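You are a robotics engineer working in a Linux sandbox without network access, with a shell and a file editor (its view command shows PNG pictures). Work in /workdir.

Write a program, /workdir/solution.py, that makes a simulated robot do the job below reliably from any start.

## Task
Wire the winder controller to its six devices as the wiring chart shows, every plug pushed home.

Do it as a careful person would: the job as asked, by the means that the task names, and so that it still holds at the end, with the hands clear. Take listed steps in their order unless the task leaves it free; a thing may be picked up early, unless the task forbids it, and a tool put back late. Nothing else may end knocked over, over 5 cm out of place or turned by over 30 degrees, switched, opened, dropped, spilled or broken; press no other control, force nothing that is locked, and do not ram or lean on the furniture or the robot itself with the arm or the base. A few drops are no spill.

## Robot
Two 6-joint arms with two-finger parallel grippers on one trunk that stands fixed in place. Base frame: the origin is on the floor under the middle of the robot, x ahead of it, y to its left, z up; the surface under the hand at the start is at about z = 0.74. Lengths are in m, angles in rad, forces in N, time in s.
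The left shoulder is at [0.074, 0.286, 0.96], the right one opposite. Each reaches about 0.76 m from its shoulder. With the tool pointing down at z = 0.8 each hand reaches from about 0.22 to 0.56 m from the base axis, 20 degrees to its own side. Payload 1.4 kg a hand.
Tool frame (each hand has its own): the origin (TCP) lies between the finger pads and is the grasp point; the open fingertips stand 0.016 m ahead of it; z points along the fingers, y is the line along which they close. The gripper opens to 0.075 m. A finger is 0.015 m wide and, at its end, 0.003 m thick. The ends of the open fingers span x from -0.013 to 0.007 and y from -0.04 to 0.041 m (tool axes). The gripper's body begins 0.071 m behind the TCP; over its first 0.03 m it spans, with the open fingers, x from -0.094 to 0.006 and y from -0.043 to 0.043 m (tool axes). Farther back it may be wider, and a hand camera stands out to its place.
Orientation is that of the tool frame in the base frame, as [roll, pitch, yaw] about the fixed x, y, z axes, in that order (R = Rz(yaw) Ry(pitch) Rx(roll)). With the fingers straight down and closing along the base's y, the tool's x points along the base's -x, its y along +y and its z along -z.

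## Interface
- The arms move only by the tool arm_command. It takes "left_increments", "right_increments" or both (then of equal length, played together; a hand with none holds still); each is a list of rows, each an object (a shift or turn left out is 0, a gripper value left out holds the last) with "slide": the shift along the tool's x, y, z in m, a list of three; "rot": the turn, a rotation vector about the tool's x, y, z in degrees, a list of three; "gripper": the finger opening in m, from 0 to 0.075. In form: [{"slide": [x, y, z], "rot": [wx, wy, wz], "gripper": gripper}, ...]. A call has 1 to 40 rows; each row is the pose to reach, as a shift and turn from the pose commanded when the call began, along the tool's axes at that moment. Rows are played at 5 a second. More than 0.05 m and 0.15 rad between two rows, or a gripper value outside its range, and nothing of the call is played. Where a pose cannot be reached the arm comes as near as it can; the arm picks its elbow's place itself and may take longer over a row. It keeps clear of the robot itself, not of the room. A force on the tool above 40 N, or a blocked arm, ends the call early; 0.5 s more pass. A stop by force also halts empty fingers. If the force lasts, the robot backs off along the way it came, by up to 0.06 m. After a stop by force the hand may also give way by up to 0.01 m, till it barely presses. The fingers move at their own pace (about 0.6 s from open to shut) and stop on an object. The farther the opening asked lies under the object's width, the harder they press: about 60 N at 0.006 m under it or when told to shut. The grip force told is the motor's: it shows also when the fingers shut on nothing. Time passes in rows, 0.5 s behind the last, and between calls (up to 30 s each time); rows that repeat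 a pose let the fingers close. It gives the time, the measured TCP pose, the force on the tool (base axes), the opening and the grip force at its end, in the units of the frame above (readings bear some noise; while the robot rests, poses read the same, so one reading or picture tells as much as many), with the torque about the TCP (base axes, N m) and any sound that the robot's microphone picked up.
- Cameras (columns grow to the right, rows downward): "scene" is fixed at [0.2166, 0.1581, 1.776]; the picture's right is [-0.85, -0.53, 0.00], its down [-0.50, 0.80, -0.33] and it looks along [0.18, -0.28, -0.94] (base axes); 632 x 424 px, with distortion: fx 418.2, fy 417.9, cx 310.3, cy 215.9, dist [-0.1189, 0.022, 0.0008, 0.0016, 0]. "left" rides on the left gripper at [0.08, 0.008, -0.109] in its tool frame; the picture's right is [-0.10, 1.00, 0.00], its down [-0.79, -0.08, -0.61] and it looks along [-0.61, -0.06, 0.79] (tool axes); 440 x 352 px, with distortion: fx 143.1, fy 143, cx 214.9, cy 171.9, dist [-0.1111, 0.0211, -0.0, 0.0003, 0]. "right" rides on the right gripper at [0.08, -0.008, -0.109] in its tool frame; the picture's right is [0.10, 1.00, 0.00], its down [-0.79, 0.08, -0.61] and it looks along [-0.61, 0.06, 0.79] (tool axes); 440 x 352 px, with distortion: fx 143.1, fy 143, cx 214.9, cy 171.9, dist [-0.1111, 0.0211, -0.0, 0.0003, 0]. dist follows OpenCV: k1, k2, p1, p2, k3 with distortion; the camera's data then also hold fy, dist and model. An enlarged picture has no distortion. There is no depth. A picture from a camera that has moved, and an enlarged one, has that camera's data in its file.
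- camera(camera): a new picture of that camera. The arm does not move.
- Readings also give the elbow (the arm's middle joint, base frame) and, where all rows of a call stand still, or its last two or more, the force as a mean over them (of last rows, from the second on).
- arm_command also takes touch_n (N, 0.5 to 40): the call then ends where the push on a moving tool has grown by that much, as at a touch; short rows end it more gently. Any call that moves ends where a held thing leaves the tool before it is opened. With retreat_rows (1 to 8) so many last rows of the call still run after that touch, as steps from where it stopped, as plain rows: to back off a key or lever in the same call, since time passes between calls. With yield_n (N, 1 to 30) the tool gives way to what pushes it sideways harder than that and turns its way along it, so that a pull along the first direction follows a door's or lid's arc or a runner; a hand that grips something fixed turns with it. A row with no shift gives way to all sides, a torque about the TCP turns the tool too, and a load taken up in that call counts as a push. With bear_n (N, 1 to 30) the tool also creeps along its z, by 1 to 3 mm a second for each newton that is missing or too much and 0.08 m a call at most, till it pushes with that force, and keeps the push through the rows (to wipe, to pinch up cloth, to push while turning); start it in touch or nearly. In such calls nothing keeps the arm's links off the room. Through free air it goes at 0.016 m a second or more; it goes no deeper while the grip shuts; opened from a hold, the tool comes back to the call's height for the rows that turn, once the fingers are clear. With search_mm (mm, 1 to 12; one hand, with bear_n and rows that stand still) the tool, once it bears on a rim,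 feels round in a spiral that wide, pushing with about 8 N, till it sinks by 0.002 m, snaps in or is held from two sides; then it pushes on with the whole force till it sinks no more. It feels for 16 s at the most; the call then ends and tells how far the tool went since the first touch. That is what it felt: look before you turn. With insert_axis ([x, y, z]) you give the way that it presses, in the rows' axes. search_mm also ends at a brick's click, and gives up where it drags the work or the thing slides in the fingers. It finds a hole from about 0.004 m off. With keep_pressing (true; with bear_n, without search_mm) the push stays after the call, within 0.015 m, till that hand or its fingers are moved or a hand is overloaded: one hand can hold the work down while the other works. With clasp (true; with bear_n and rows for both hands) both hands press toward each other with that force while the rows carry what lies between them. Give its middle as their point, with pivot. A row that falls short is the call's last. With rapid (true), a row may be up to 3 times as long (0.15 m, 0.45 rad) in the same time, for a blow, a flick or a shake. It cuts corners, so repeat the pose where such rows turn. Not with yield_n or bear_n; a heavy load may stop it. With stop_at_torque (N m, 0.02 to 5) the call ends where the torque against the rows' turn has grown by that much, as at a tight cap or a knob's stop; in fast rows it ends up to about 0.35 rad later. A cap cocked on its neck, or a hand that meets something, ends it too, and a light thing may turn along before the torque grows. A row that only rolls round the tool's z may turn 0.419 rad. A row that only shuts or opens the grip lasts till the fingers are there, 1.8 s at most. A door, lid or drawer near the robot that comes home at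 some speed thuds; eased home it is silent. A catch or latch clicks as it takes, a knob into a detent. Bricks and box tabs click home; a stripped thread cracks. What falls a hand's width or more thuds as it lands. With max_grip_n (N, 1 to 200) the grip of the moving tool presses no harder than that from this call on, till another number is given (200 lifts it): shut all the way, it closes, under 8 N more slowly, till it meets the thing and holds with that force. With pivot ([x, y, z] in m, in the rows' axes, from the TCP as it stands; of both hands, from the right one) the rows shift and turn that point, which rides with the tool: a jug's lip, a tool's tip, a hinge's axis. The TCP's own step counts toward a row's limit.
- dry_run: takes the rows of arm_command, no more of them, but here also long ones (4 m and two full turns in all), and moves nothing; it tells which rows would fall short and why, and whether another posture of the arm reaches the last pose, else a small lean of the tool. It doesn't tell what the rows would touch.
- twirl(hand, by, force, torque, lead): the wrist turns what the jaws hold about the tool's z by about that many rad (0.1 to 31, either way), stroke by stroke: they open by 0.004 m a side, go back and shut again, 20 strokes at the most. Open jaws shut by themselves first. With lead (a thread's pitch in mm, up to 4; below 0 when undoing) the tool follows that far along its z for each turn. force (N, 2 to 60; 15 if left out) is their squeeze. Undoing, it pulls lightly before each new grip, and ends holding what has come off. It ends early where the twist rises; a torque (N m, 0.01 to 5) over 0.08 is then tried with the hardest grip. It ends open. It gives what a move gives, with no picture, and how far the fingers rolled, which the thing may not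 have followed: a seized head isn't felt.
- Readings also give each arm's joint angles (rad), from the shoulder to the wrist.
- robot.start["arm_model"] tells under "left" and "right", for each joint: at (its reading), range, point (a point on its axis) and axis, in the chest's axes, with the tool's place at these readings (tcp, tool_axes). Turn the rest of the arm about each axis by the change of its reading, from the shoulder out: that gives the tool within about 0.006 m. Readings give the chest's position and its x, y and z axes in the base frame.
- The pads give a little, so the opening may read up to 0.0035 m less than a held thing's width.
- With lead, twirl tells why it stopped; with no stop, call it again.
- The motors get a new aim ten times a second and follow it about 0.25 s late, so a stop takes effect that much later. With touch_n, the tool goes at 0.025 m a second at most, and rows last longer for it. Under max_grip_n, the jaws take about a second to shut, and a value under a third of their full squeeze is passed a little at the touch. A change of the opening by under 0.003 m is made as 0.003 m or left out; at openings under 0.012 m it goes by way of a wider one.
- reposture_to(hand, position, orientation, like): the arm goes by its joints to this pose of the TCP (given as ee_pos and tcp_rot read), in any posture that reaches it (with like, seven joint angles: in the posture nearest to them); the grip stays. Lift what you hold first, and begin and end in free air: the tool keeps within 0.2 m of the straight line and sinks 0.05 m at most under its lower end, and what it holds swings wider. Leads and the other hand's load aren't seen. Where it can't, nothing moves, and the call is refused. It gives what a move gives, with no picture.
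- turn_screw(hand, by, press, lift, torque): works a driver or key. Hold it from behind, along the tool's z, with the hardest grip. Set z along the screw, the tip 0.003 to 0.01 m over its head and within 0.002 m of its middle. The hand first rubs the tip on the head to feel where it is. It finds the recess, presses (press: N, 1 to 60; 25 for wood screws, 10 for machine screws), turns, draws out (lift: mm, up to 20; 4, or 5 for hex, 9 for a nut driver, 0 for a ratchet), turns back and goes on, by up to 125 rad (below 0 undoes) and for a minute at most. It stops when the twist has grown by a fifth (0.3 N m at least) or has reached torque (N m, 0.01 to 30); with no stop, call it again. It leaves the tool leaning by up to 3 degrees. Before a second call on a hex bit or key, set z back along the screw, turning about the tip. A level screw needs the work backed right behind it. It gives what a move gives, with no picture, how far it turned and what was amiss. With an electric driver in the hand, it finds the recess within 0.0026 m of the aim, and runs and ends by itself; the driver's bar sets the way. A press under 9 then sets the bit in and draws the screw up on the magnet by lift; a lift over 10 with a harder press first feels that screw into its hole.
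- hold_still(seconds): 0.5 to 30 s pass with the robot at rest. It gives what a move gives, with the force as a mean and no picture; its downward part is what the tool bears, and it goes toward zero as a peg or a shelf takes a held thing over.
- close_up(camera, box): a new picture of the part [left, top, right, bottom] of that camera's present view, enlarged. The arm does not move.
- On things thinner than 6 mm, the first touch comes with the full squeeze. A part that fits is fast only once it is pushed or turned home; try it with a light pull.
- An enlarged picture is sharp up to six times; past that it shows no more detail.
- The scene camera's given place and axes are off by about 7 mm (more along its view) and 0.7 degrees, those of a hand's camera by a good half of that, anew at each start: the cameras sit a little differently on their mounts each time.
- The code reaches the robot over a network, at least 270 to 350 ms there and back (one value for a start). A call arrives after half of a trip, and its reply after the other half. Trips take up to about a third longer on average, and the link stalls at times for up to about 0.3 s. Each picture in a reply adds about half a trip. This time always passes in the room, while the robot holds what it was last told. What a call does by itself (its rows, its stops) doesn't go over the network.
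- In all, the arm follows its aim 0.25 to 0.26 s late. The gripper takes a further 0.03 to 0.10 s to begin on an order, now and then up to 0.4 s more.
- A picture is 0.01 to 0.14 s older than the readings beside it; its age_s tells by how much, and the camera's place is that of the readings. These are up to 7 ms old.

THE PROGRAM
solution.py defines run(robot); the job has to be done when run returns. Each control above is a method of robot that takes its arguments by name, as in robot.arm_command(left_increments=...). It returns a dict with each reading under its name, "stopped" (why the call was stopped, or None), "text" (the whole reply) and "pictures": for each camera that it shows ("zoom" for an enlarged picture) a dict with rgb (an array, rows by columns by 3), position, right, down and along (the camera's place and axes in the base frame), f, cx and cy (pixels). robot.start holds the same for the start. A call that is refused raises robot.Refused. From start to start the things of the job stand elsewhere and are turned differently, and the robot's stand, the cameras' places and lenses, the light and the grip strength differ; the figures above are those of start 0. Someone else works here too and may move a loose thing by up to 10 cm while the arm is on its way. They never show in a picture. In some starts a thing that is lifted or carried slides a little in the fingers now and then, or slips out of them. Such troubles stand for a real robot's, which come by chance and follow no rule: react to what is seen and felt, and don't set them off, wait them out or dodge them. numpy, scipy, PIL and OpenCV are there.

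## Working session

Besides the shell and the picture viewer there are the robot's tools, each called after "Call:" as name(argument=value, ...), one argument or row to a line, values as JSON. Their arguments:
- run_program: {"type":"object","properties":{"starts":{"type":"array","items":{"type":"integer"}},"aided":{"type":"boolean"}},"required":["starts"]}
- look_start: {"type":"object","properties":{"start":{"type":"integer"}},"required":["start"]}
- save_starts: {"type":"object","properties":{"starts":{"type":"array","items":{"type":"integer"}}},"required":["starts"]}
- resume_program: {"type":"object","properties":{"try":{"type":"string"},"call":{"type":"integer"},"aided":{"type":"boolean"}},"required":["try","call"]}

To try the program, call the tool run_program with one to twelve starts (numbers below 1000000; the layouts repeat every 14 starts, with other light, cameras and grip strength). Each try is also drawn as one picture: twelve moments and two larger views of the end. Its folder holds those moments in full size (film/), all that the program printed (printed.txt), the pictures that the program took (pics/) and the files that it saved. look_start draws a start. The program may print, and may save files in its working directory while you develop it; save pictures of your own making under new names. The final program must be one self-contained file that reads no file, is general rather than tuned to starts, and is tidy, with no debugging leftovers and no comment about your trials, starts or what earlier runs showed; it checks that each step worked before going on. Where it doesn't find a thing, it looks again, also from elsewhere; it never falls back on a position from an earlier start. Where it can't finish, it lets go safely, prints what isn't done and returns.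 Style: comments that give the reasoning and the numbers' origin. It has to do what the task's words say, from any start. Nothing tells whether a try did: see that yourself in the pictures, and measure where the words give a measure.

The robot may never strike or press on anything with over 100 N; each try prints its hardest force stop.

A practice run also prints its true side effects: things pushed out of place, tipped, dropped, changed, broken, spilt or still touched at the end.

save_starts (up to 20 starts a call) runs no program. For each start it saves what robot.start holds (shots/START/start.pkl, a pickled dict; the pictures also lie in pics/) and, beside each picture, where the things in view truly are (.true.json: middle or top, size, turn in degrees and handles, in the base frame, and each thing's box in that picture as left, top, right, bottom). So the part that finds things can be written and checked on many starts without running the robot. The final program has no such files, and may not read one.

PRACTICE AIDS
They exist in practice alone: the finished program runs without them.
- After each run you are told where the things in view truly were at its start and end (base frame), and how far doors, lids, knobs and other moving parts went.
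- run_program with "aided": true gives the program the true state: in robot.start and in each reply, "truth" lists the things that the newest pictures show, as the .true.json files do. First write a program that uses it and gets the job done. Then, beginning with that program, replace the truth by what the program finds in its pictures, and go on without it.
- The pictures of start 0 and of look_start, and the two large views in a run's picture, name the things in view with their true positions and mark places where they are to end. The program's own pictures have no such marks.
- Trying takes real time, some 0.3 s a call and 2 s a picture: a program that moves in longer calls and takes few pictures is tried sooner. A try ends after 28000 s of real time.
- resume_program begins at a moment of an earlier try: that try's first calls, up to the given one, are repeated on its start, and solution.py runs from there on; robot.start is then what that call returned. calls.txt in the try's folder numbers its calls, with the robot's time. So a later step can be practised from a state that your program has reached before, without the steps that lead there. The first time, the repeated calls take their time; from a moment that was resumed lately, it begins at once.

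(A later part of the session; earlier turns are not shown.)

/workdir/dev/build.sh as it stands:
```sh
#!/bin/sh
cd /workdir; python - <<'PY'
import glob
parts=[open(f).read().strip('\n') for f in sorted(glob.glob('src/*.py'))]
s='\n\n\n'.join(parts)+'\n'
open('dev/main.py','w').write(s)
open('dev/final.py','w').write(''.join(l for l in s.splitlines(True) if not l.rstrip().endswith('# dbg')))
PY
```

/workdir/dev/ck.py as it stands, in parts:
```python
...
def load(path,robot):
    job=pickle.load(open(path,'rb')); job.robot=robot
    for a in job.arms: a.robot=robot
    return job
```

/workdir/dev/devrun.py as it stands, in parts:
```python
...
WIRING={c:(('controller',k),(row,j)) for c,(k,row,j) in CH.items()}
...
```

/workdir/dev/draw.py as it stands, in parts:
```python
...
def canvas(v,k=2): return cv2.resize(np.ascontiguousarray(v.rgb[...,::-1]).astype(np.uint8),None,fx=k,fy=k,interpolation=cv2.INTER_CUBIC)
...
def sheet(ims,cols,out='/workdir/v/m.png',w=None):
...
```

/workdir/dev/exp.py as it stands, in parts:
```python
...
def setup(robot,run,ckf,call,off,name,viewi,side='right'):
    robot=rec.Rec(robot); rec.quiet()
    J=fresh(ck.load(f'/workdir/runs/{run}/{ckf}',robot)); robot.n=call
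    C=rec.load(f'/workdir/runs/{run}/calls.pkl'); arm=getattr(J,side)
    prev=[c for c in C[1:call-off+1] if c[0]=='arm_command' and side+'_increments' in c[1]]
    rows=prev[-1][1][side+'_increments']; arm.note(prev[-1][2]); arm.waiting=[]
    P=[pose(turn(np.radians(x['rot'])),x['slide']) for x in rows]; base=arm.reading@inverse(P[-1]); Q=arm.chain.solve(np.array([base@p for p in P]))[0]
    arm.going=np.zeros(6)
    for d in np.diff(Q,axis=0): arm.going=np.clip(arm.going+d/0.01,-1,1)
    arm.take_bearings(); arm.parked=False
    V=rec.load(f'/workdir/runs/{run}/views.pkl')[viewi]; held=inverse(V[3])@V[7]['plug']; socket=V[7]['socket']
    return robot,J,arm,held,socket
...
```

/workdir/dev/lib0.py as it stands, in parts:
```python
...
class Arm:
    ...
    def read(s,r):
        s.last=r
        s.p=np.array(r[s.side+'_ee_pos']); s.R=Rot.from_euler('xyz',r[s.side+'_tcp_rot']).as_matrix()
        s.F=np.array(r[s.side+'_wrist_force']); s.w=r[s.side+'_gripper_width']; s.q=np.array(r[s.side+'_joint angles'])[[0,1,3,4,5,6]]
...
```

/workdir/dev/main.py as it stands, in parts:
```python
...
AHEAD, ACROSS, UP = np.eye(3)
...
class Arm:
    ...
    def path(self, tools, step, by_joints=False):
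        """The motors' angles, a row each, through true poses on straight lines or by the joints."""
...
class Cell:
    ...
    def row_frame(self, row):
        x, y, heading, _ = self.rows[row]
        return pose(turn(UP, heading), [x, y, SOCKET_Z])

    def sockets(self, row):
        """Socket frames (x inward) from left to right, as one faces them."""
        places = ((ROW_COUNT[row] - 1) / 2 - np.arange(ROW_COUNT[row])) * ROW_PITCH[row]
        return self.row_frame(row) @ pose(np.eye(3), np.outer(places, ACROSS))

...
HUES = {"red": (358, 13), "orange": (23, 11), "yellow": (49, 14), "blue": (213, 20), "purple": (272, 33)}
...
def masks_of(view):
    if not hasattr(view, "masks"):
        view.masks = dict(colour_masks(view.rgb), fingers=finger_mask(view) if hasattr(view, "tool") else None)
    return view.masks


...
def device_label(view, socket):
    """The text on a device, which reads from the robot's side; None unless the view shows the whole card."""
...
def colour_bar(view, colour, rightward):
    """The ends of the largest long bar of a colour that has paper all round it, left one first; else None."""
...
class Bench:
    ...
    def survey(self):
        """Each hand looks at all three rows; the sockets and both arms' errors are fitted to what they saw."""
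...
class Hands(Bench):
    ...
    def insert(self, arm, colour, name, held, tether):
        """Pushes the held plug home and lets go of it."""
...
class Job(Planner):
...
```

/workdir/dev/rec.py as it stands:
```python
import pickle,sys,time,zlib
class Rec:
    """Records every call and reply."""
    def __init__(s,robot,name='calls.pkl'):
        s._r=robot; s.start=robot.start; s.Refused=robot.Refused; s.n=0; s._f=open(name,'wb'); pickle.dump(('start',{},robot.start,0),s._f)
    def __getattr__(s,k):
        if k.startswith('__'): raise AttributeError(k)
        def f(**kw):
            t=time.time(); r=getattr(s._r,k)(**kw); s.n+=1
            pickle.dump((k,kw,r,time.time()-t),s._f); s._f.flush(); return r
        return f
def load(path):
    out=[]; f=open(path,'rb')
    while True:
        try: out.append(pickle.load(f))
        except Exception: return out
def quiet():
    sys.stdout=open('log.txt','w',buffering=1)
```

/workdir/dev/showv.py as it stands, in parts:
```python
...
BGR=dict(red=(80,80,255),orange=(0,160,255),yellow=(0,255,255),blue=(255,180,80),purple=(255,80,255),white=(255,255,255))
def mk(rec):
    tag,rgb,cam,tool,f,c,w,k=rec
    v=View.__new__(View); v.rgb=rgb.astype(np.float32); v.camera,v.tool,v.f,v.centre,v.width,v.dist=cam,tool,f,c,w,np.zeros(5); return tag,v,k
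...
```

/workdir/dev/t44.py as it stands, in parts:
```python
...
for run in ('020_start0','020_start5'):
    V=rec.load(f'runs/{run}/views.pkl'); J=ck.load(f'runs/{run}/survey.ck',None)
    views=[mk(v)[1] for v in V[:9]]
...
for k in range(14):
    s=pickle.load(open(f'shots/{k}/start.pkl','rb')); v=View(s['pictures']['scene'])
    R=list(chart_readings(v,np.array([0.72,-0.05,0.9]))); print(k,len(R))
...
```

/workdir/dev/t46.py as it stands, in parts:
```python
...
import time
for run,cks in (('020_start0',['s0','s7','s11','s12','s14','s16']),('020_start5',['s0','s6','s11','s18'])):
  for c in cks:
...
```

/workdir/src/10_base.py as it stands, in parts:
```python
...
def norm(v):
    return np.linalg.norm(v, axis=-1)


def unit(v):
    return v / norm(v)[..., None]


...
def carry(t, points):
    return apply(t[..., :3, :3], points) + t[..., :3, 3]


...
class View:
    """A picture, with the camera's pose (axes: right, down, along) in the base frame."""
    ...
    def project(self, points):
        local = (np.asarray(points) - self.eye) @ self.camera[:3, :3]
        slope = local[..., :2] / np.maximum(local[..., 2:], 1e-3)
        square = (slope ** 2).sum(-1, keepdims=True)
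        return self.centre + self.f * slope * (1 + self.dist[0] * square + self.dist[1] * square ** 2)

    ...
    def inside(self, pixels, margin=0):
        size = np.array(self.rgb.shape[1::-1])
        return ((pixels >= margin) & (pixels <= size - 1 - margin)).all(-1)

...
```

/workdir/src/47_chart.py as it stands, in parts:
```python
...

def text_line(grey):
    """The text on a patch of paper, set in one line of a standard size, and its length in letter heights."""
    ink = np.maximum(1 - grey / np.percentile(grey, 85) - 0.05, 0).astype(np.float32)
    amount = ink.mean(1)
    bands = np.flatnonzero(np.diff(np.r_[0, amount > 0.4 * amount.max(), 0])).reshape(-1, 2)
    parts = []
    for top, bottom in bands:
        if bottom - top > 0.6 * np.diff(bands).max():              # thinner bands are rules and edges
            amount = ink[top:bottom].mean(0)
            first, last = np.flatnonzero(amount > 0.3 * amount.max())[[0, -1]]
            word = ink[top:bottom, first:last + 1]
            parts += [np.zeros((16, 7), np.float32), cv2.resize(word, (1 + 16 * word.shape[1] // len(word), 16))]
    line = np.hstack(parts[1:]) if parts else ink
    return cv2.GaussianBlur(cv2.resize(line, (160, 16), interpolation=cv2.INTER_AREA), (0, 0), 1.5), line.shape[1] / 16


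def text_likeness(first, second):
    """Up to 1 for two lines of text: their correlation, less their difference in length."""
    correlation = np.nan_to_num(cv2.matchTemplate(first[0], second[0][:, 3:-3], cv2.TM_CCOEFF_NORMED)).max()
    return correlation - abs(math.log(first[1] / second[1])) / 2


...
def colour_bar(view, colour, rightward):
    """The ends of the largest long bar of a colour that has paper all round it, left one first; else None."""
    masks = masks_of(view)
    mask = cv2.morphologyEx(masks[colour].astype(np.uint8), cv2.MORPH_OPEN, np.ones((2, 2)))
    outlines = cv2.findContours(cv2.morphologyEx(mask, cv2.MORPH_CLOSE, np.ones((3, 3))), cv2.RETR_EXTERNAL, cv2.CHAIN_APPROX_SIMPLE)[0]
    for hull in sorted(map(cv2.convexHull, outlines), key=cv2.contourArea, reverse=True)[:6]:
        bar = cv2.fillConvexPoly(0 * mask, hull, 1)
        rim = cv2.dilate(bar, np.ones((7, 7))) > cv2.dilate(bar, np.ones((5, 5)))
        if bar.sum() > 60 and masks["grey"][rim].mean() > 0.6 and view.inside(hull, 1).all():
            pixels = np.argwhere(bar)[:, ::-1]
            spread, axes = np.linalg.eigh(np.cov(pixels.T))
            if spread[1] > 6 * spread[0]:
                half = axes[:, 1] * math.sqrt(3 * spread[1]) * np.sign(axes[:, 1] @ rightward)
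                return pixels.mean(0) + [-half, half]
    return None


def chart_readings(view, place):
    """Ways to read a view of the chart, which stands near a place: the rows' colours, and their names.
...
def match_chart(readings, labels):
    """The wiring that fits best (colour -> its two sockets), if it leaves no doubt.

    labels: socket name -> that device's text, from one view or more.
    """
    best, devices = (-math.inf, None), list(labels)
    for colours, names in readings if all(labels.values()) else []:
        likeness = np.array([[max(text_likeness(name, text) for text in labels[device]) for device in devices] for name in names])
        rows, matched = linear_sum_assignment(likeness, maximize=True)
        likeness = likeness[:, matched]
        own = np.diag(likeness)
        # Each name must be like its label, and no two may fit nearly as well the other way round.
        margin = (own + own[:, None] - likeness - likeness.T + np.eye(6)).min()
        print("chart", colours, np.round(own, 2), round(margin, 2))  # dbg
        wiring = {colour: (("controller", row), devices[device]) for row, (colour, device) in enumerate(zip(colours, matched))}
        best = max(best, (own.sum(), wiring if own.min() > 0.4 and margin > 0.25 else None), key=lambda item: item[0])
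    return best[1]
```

View /workdir/v/a.png

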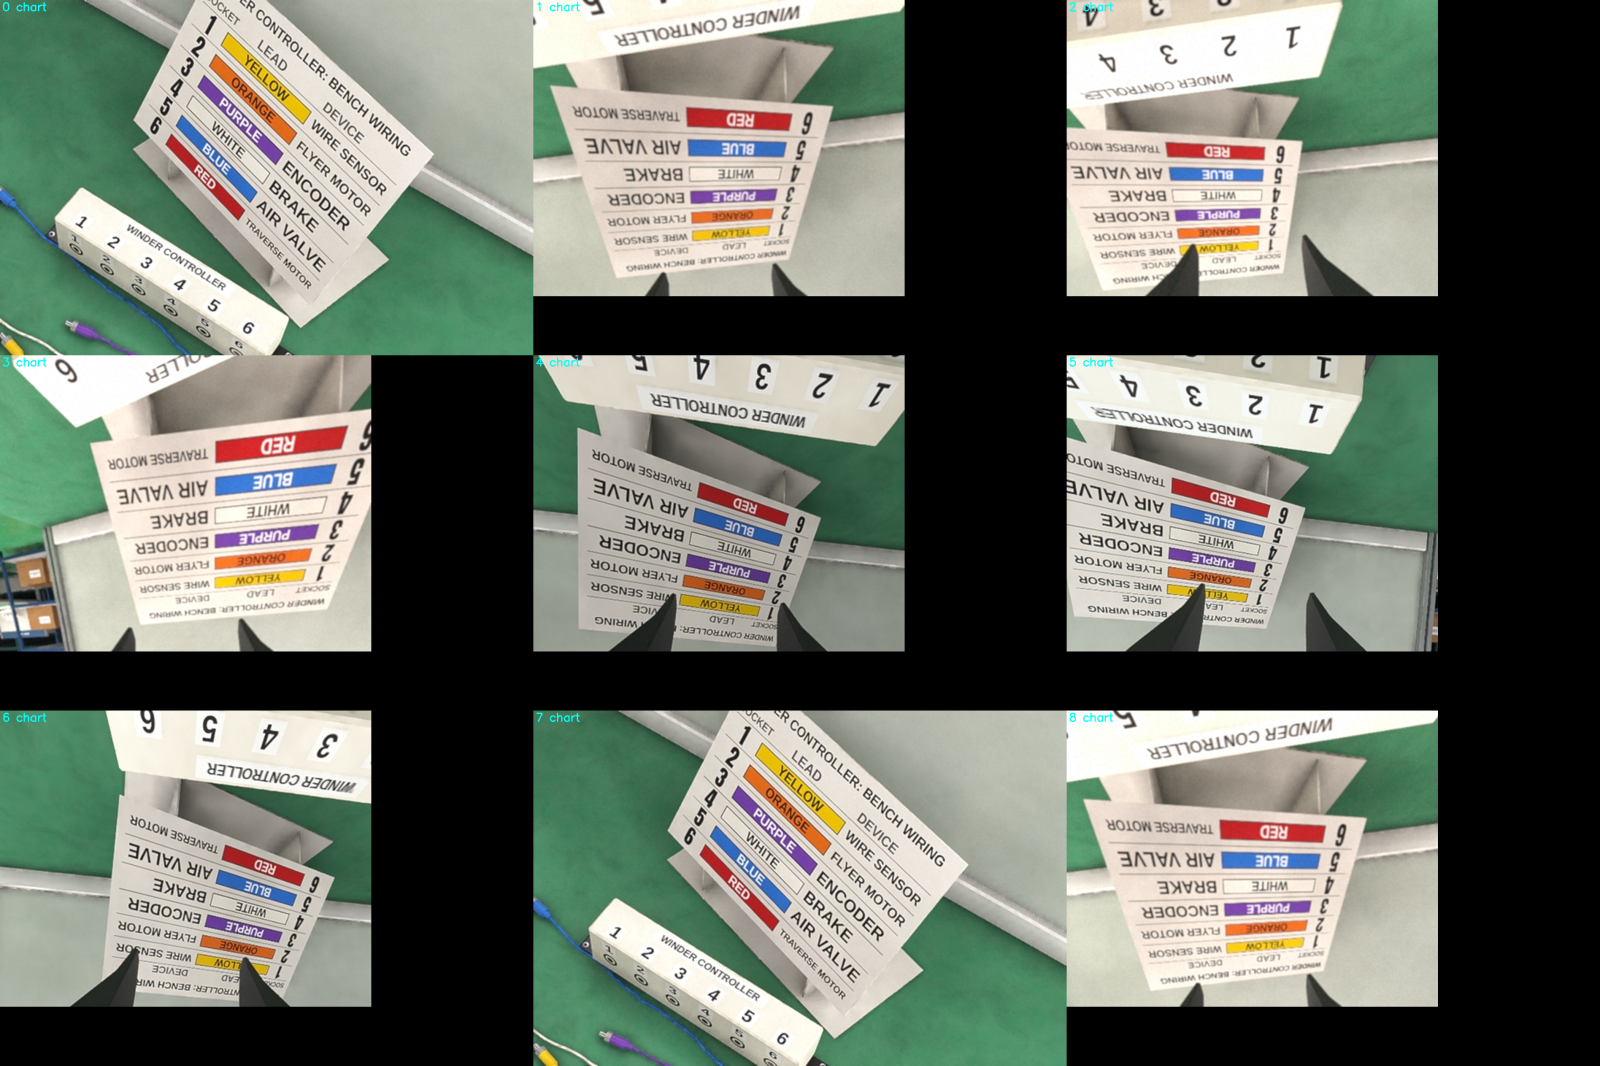

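```bash
cd /workdir && cat > dev/t48.py <<'EOF'
import sys; sys.path.insert(0,'/workdir/dev')
from devrun import *
from showv import mk
from draw import *
ims=[]
for run,ids in (('023_start15',(0,1,4)),):
    V=rec.load(f'runs/{run}/views.pkl'); J=ck.load(f'runs/{run}/s0.ck',None)
    for i in ids:
        v=mk(V[i])[1]
        if i==0: del v.tool
        place=carry(J.cell.row_frame('controller'),[0.2,0,0.12])
        rightward, downward = v.project(place - 0.01 * np.array([ACROSS, unit(UP + AHEAD / 2)])) - v.project(place)
        im=canvas(v)
        for c in HUES:
            e=colour_bar(v,c,rightward)
            if e is not None: cv2.line(im,tuple(int(x) for x in e[0]*2),tuple(int(x) for x in e[1]*2),(0,255,0),2)
        ims.append(im)
        m=masks_of(v); im=np.zeros(v.rgb.shape,np.uint8)
        from showv import BGR
        for c in HUES: im[m[c]]=BGR[c]
        ims.append(cv2.resize(im,None,fx=2,fy=2,interpolation=0))
sheet(ims,2,'v/m.png',1600)
EOF
python3 dev/t48.py; cat dev/draw.py | head -40
```

```text
from main import *
def canvas(v,k=2): return cv2.resize(np.ascontiguousarray(v.rgb[...,::-1]).astype(np.uint8),None,fx=k,fy=k,interpolation=cv2.INTER_CUBIC)
def dots(im,v,P,col=(255,255,0),k=2):
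    for p in (v.project(P).reshape(-1,2)+0.5)*k-0.5:
        if abs(p).max()<5000: cv2.circle(im,(int(round(p[0])),int(round(p[1]))),0 if k==1 else 1,col,-1)
def drawplug(im,v,plug,txt='',k=2,col=(255,255,0)):
    dots(im,v,carry(plug,plug_edges(plug,v.eye)[0]),col,k); p=(v.project(plug[:3,3])*k).astype(int)
    if txt: cv2.putText(im,txt,(int(p[0])+12,int(p[1])-16),0,0.5,(0,0,0),3); cv2.putText(im,txt,(int(p[0])+12,int(p[1])-16),0,0.5,(255,255,255),1)
def sheet(ims,cols,out='/workdir/v/m.png',w=None):
    h0,w0=max(i.shape[0] for i in ims),max(i.shape[1] for i in ims); A=[]
    for i in ims:
        c=np.zeros((h0,w0,3),np.uint8); c[:i.shape[0],:i.shape[1]]=i; A.append(c)
    while len(A)%cols: A.append(A[0]*0)
    m=np.vstack([np.hstack(A[i:i+cols]) for i in range(0,len(A),cols)])
    if w: m=cv2.resize(m,None,fx=w/m.shape[1],fy=w/m.shape[1],interpolation=cv2.INTER_AREA)
    cv2.imwrite(out,m)
```

View /workdir/v/m.png

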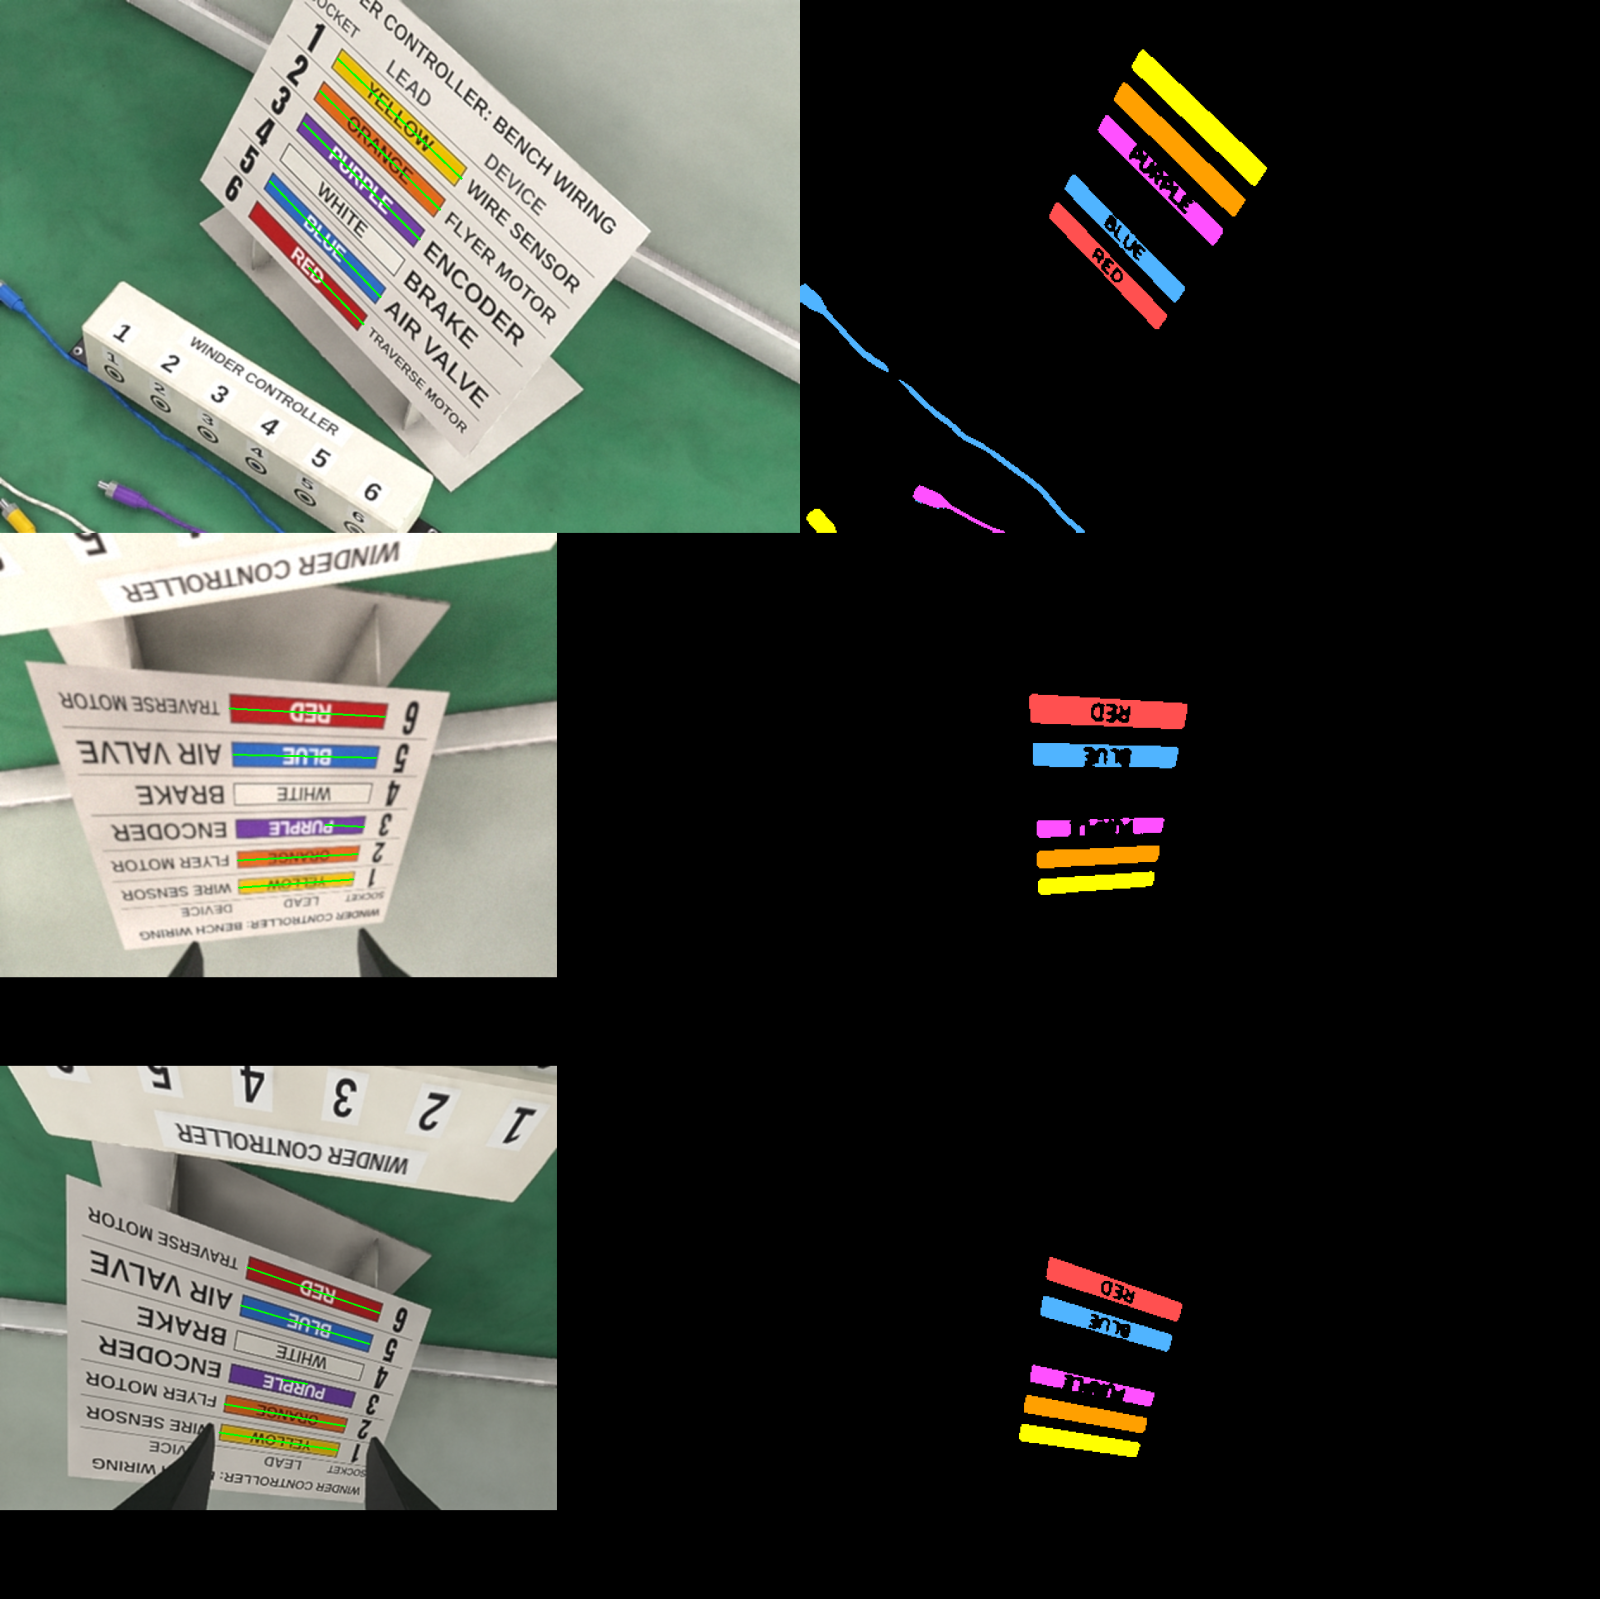

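```bash
cd /workdir && cat >> dev/rec.py <<'EOF'
class Replay:
    """Gives the recorded replies in their order."""
    class Refused(Exception): pass
    def __init__(s,path,n=0):
        s._c=load(path); s.start=s._c[0][2]; s.n=n
    def __getattr__(s,k):
        if k.startswith('_'): raise AttributeError(k)
        def f(**kw):
            s.n+=1; assert s._c[s.n][0]==k,(s.n,k,s._c[s.n][0]); return s._c[s.n][2]
        return f
EOF
cat > dev/t49.py <<'EOF'
import sys; sys.path.insert(0,'/workdir/dev')
from devrun import *
import os; os.chdir('/tmp')
rows=[]
orig=main.text_line
for run in sys.argv[1:]:
    J=Job(rec.Replay(f'/workdir/runs/{run}/calls.pkl')); J.survey()
    pickle.dump([(v.rgb.astype(np.uint8),v.camera,v.tool,v.f,v.centre,v.width) for v in J.cell.views],open(f'/workdir/v/{run}.survey','wb'))
    for row in ('left','right'):
        for k,S in enumerate(J.cell.sockets(row)):
            ims=[]
            for v in J.cell.views:
                if norm(v.eye-S[:3,3])<0.4:
                    raw=[]; main.text_line=lambda g:(raw.append(g),orig(g))[1]
                    t=device_label(v,S)
                    if t:
                        a=np.zeros((130,320),np.uint8); g=raw[0]; a[:g.shape[0],:g.shape[1]]=g; a[95:127]=cv2.resize(255-255*t[0]/t[0].max(),(320,32)); cv2.putText(a,f'{t[1]:.1f}',(170,40),0,0.7,255,2); ims.append(a)
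            rows.append(np.hstack((ims+[np.zeros((130,320),np.uint8)]*5)[:4]))
cv2.imwrite('/workdir/v/m.png',np.vstack(rows))
EOF
python3 dev/t49.py 023_start15 023_start18
```

```text
survey: misfit 0.62 {'controller': [0.515, -0.107, -0.02, -0.006], 'right': [0.364, -0.446, -1.593, -0.005], 'left': [0.375, 0.236, 1.558, 0.002]}
survey: misfit 0.50 {'controller': [0.575, -0.103, -0.007, 0.003], 'right': [0.428, -0.441, -1.582, -0.013], 'left': [0.432, 0.238, 1.568, -0.012]}
```

View /workdir/v/m.png

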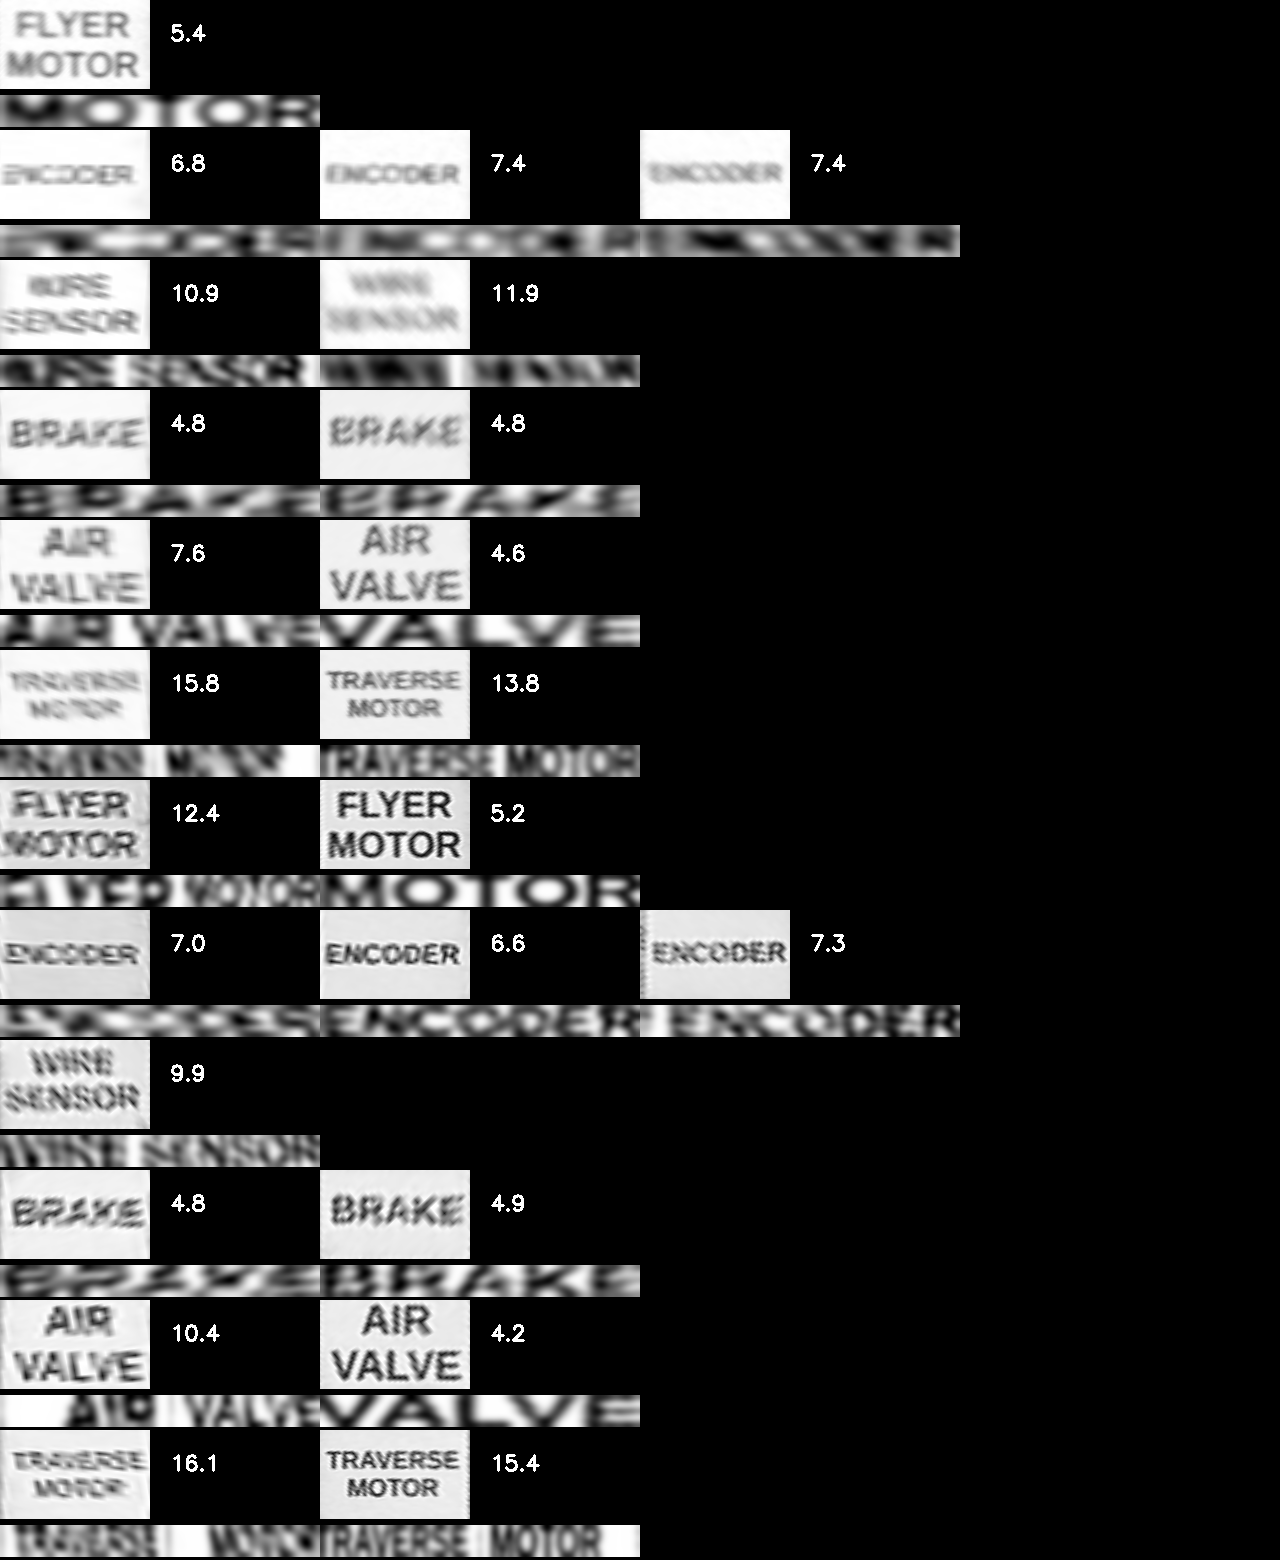

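```bash
cd /workdir && cp -r src src_v5 && python3 - <<'EOF'
import re
p='src/47_chart.py'; s=open(p).read()
a=s.index('def text_line'); b=s.index('def text_likeness')
s=s[:a]+'''def text_line(grey):
    """The text on a patch of paper, set in one line of a standard size, and its length in letter heights."""
    ink = 1 - grey / np.percentile(grey, 85)
    for axis in (0, 1):                            # rules and edges run right across the patch; letters do not
        ink = np.maximum(ink - np.percentile(ink, 15, axis, keepdims=True), 0).astype(np.float32)
    ink = np.maximum(ink - 0.15 * np.percentile(ink, 99), 0)
    amount = np.percentile(ink, 90, 1)             # a short line counts as much as a long one
    bands = np.flatnonzero(np.diff(np.r_[0, amount > 0.4 * amount.max(), 0])).reshape(-1, 2)
    parts = []
    for top, bottom in bands:
        if bottom - top > 0.6 * np.diff(bands).max():
            amount = ink[top:bottom].mean(0)
            first, last = np.flatnonzero(amount > 0.3 * amount.max())[[0, -1]]
            word = ink[top:bottom, first:last + 1]
            parts += [np.zeros((16, 7), np.float32), cv2.resize(word, (1 + 16 * word.shape[1] // len(word), 16))]
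    line = np.hstack(parts[1:]) if parts else ink
    return cv2.GaussianBlur(cv2.resize(line, (160, 16), interpolation=cv2.INTER_AREA), (0, 0), 1.5), line.shape[1] / 16


'''+s[b:]
a=s.index('    outlines = cv2.findContours'); b=s.index('            pixels = np.argwhere(bar)')
s=s[:a]+'''    pieces = sorted(cv2.findContours(mask, cv2.RETR_EXTERNAL, cv2.CHAIN_APPROX_SIMPLE)[0], key=cv2.contourArea)[-6:]
    # Its lettering may cut a bar in two.
    hulls = [cv2.convexHull(np.concatenate(pair)) for pair in itertools.combinations_with_replacement(pieces, 2)]
    for hull in sorted(hulls, key=cv2.contourArea, reverse=True):
        bar = cv2.fillConvexPoly(0 * mask, hull, 1)
        rim = cv2.dilate(bar, np.ones((7, 7))) > cv2.dilate(bar, np.ones((5, 5)))
        if bar.sum() > 60 and mask[bar > 0].mean() > 0.45 and masks["grey"][rim].mean() > 0.6 and view.inside(hull, 1).all():
'''+s[b:]
s=s.replace('''        print("chart", colours, np.round(own, 2), round(margin, 2))  # dbg
''','''        print("chart", colours, np.round(own, 2), round(margin, 2)) if own.sum() > max(best[0], 2) else None  # dbg
''')
open(p,'w').write(s)
EOF
sh dev/build.sh; cat > dev/t50.py <<'EOF'
import sys; sys.path.insert(0,'/workdir/dev')
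from devrun import *
from showv import mk
import io,contextlib,glob,os
L={}
def labs(views,J): return {(row,k):[t for v in views if norm(v.eye-S[:3,3])<0.4 and (t:=device_label(v,S))] for row in ('left','right') for k,S in enumerate(J.cell.sockets(row))}
for run in ('020_start0','020_start5'):
    V=rec.load(f'runs/{run}/views.pkl'); J=ck.load(f'runs/{run}/survey.ck',None)
    L[run]=labs([mk(v)[1] for v in V[:9]],J)
for f in sorted(glob.glob('v/*.survey')):
    run=os.path.basename(f)[:-7]; J=ck.load(f'runs/{run}/s0.ck',None)
    L[run]=labs([mk(('',*v,{}))[1] for v in pickle.load(open(f,'rb'))],J)
for r,l in L.items(): print(r,[[round(t[1],1) for t in v] for k,v in l.items()])
C={}
for run in ('023_start15','023_start18'):
    V=rec.load(f'runs/{run}/views.pkl'); J=ck.load(f'runs/{run}/s0.ck',None)
    for i in range(7):
        if V[i][0]!='chart': continue
        v=mk(V[i])[1]
        if i==0: del v.tool
        C[run,i]=list(chart_readings(v,carry(J.cell.row_frame('controller'),[0.2,0,0.12])))
for k in range(14):
    s=pickle.load(open(f'shots/{k}/start.pkl','rb')); v=View(s['pictures']['scene'])
    C['lowres',k]=list(chart_readings(v,np.array([0.72,-0.05,0.9])))
for key,R in C.items():
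    out=[]
    for r,l in L.items():
        b=io.StringIO()
        with contextlib.redirect_stdout(b): w=match_chart(R,l)
        last=(b.getvalue().strip().split('\n')[-1]).split('[')[-1].replace(']','').split()
        out.append(('ok ' if w==WIRING else 'WRONG' if w else '-- ')+(f'{min(map(float,last[:6])):.2f}/{last[-1]}' if len(last)==7 else ''))
    print(key,len(R),out)
EOF
python3 dev/t50.py; python3 dev/t49.py 023_start15 023_start18
```

```text
020_start0 [[12.8, 9.6, 9.6], [8.2, 6.6, 6.5], [3.6, 9.1], [4.3, 4.6], [7.1, 7.2], [5.4, 13.4]]
020_start5 [[10.0, 9.8], [6.6, 6.6], [9.3, 10.9], [4.4, 4.2], [7.1, 7.2], [5.2, 13.0]]
023_start15 [[9.9], [7.0, 11.9, 9.2], [9.4, 3.9], [4.5, 4.5], [7.1, 7.1], [4.8, 12.8]]
023_start18 [[10.0, 9.9], [6.2, 6.6, 6.2], [9.2], [4.7, 4.6], [6.8, 7.0], [12.2, 12.7]]
('023_start15', 0) 6 ['-- 0.37/0.9', 'ok 0.51/1.0', '-- 0.30/0.39', 'ok 0.56/1.0']
('023_start15', 1) 6 ['ok 0.57/1.0', 'ok 0.55/1.0', '-- 0.38/0.44', 'ok 0.65/1.0']
('023_start15', 2) 6 ['-- 0.29/0.97', '-- 0.36/1.0', '-- 0.29/0.42', 'ok 0.42/0.96']
('023_start15', 3) 6 ['ok 0.55/1.0', 'ok 0.56/1.0', 'ok 0.42/0.44', 'ok 0.64/1.0']
('023_start15', 4) 6 ['-- 0.23/0.69', '-- 0.19/0.53', '-- 0.13/0.33', '-- 0.20/0.65']
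('023_start15', 5) 6 ['-- 0.11/0.63', '-- 0.14/0.63', '-- 0.08/0.33', '-- 0.21/0.71']
('023_start15', 6) 6 ['-- 0.18/0.5', '-- 0.35/0.77', '-- 0.11/0.07', '-- 0.29/0.91']
('023_start18', 0) 6 ['-- 0.37/0.88', 'ok 0.50/1.0', '-- 0.30/0.39', 'ok 0.54/1.0']
('023_start18', 1) 6 ['ok 0.48/0.92', 'ok 0.42/1.0', '-- 0.31/0.42', 'ok 0.62/1.0']
('023_start18', 2) 6 ['-- 0.40/0.63', '-- 0.33/0.46', '-- 0.30/0.37', '-- 0.30/0.62']
('023_start18', 3) 0 ['-- ', '-- ', '-- ', '-- ']
('023_start18', 4) 6 ['-- 0.40/0.87', 'ok 0.45/1.0', '-- 0.29/0.42', 'ok 0.55/1.0']
('023_start18', 5) 6 ['ok 0.44/0.93', 'ok 0.49/1.0', '-- 0.29/0.48', 'ok 0.59/1.0']
('023_start18', 6) 6 ['ok 0.41/0.95', 'ok 0.50/1.0', '-- 0.33/0.53', 'ok 0.58/1.0']
('lowres', 0) 6 ['ok 0.51/1.0', 'ok 0.59/1.0', 'ok 0.44/0.57', 'ok 0.52/0.99']
('lowres', 1) 6 ['ok 0.53/1.0', 'ok 0.61/1.0', 'ok 0.45/0.54', 'ok 0.54/1.0']
('lowres', 2) 6 ['ok 0.48/0.96', 'ok 0.52/1.0', '-- 0.37/0.57', 'ok 0.56/0.97']
('lowres', 3) 6 ['ok 0.55/0.9', 'ok 0.55/0.88', 'ok 0.49/0.55', 'ok 0.41/0.76']
('lowres', 4) 6 ['ok 0.59/1.0', 'ok 0.58/1.0', 'ok 0.51/0.55', 'ok 0.55/1.0']
('lowres', 5) 6 ['-- 0.19/0.58', '-- 0.20/0.43', '-- 0.19/0.35', '-- 0.16/0.39']
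('lowres', 6) 6 ['ok 0.59/0.96', 'ok 0.65/0.99', 'ok 0.52/0.52', 'ok 0.53/0.91']
('lowres', 7) 6 ['ok 0.49/0.96', 'ok 0.60/1.0', '-- 0.36/0.47', 'ok 0.62/1.0']
('lowres', 8) 6 ['ok 0.57/0.96', 'ok 0.58/0.98', 'ok 0.46/0.49', 'ok 0.48/0.94']
('lowres', 9) 6 ['ok 0.56/0.98', 'ok 0.56/0.89', 'ok 0.47/0.53', 'ok 0.49/0.94']
('lowres', 10) 6 ['-- 0.36/1.0', '-- 0.34/0.81', '-- 0.30/0.47', '-- 0.27/0.91']
('lowres', 11) 6 ['ok 0.49/0.98', 'ok 0.56/1.0', 'ok 0.40/0.5', 'ok 0.57/1.0']
('lowres', 12) 6 ['ok 0.56/0.81', 'ok 0.49/0.81', 'ok 0.45/0.53', '-- 0.39/0.76']
('lowres', 13) 6 ['ok 0.51/0.99', 'ok 0.51/1.0', 'ok 0.43/0.57', 'ok 0.49/0.96']
survey: misfit 0.62 {'controller': [0.515, -0.107, -0.02, -0.006], 'right': [0.364, -0.446, -1.593, -0.005], 'left': [0.375, 0.236, 1.558, 0.002]}
survey: misfit 0.50 {'controller': [0.575, -0.103, -0.007, 0.003], 'right': [0.428, -0.441, -1.582, -0.013], 'left': [0.432, 0.238, 1.568, -0.012]}
```

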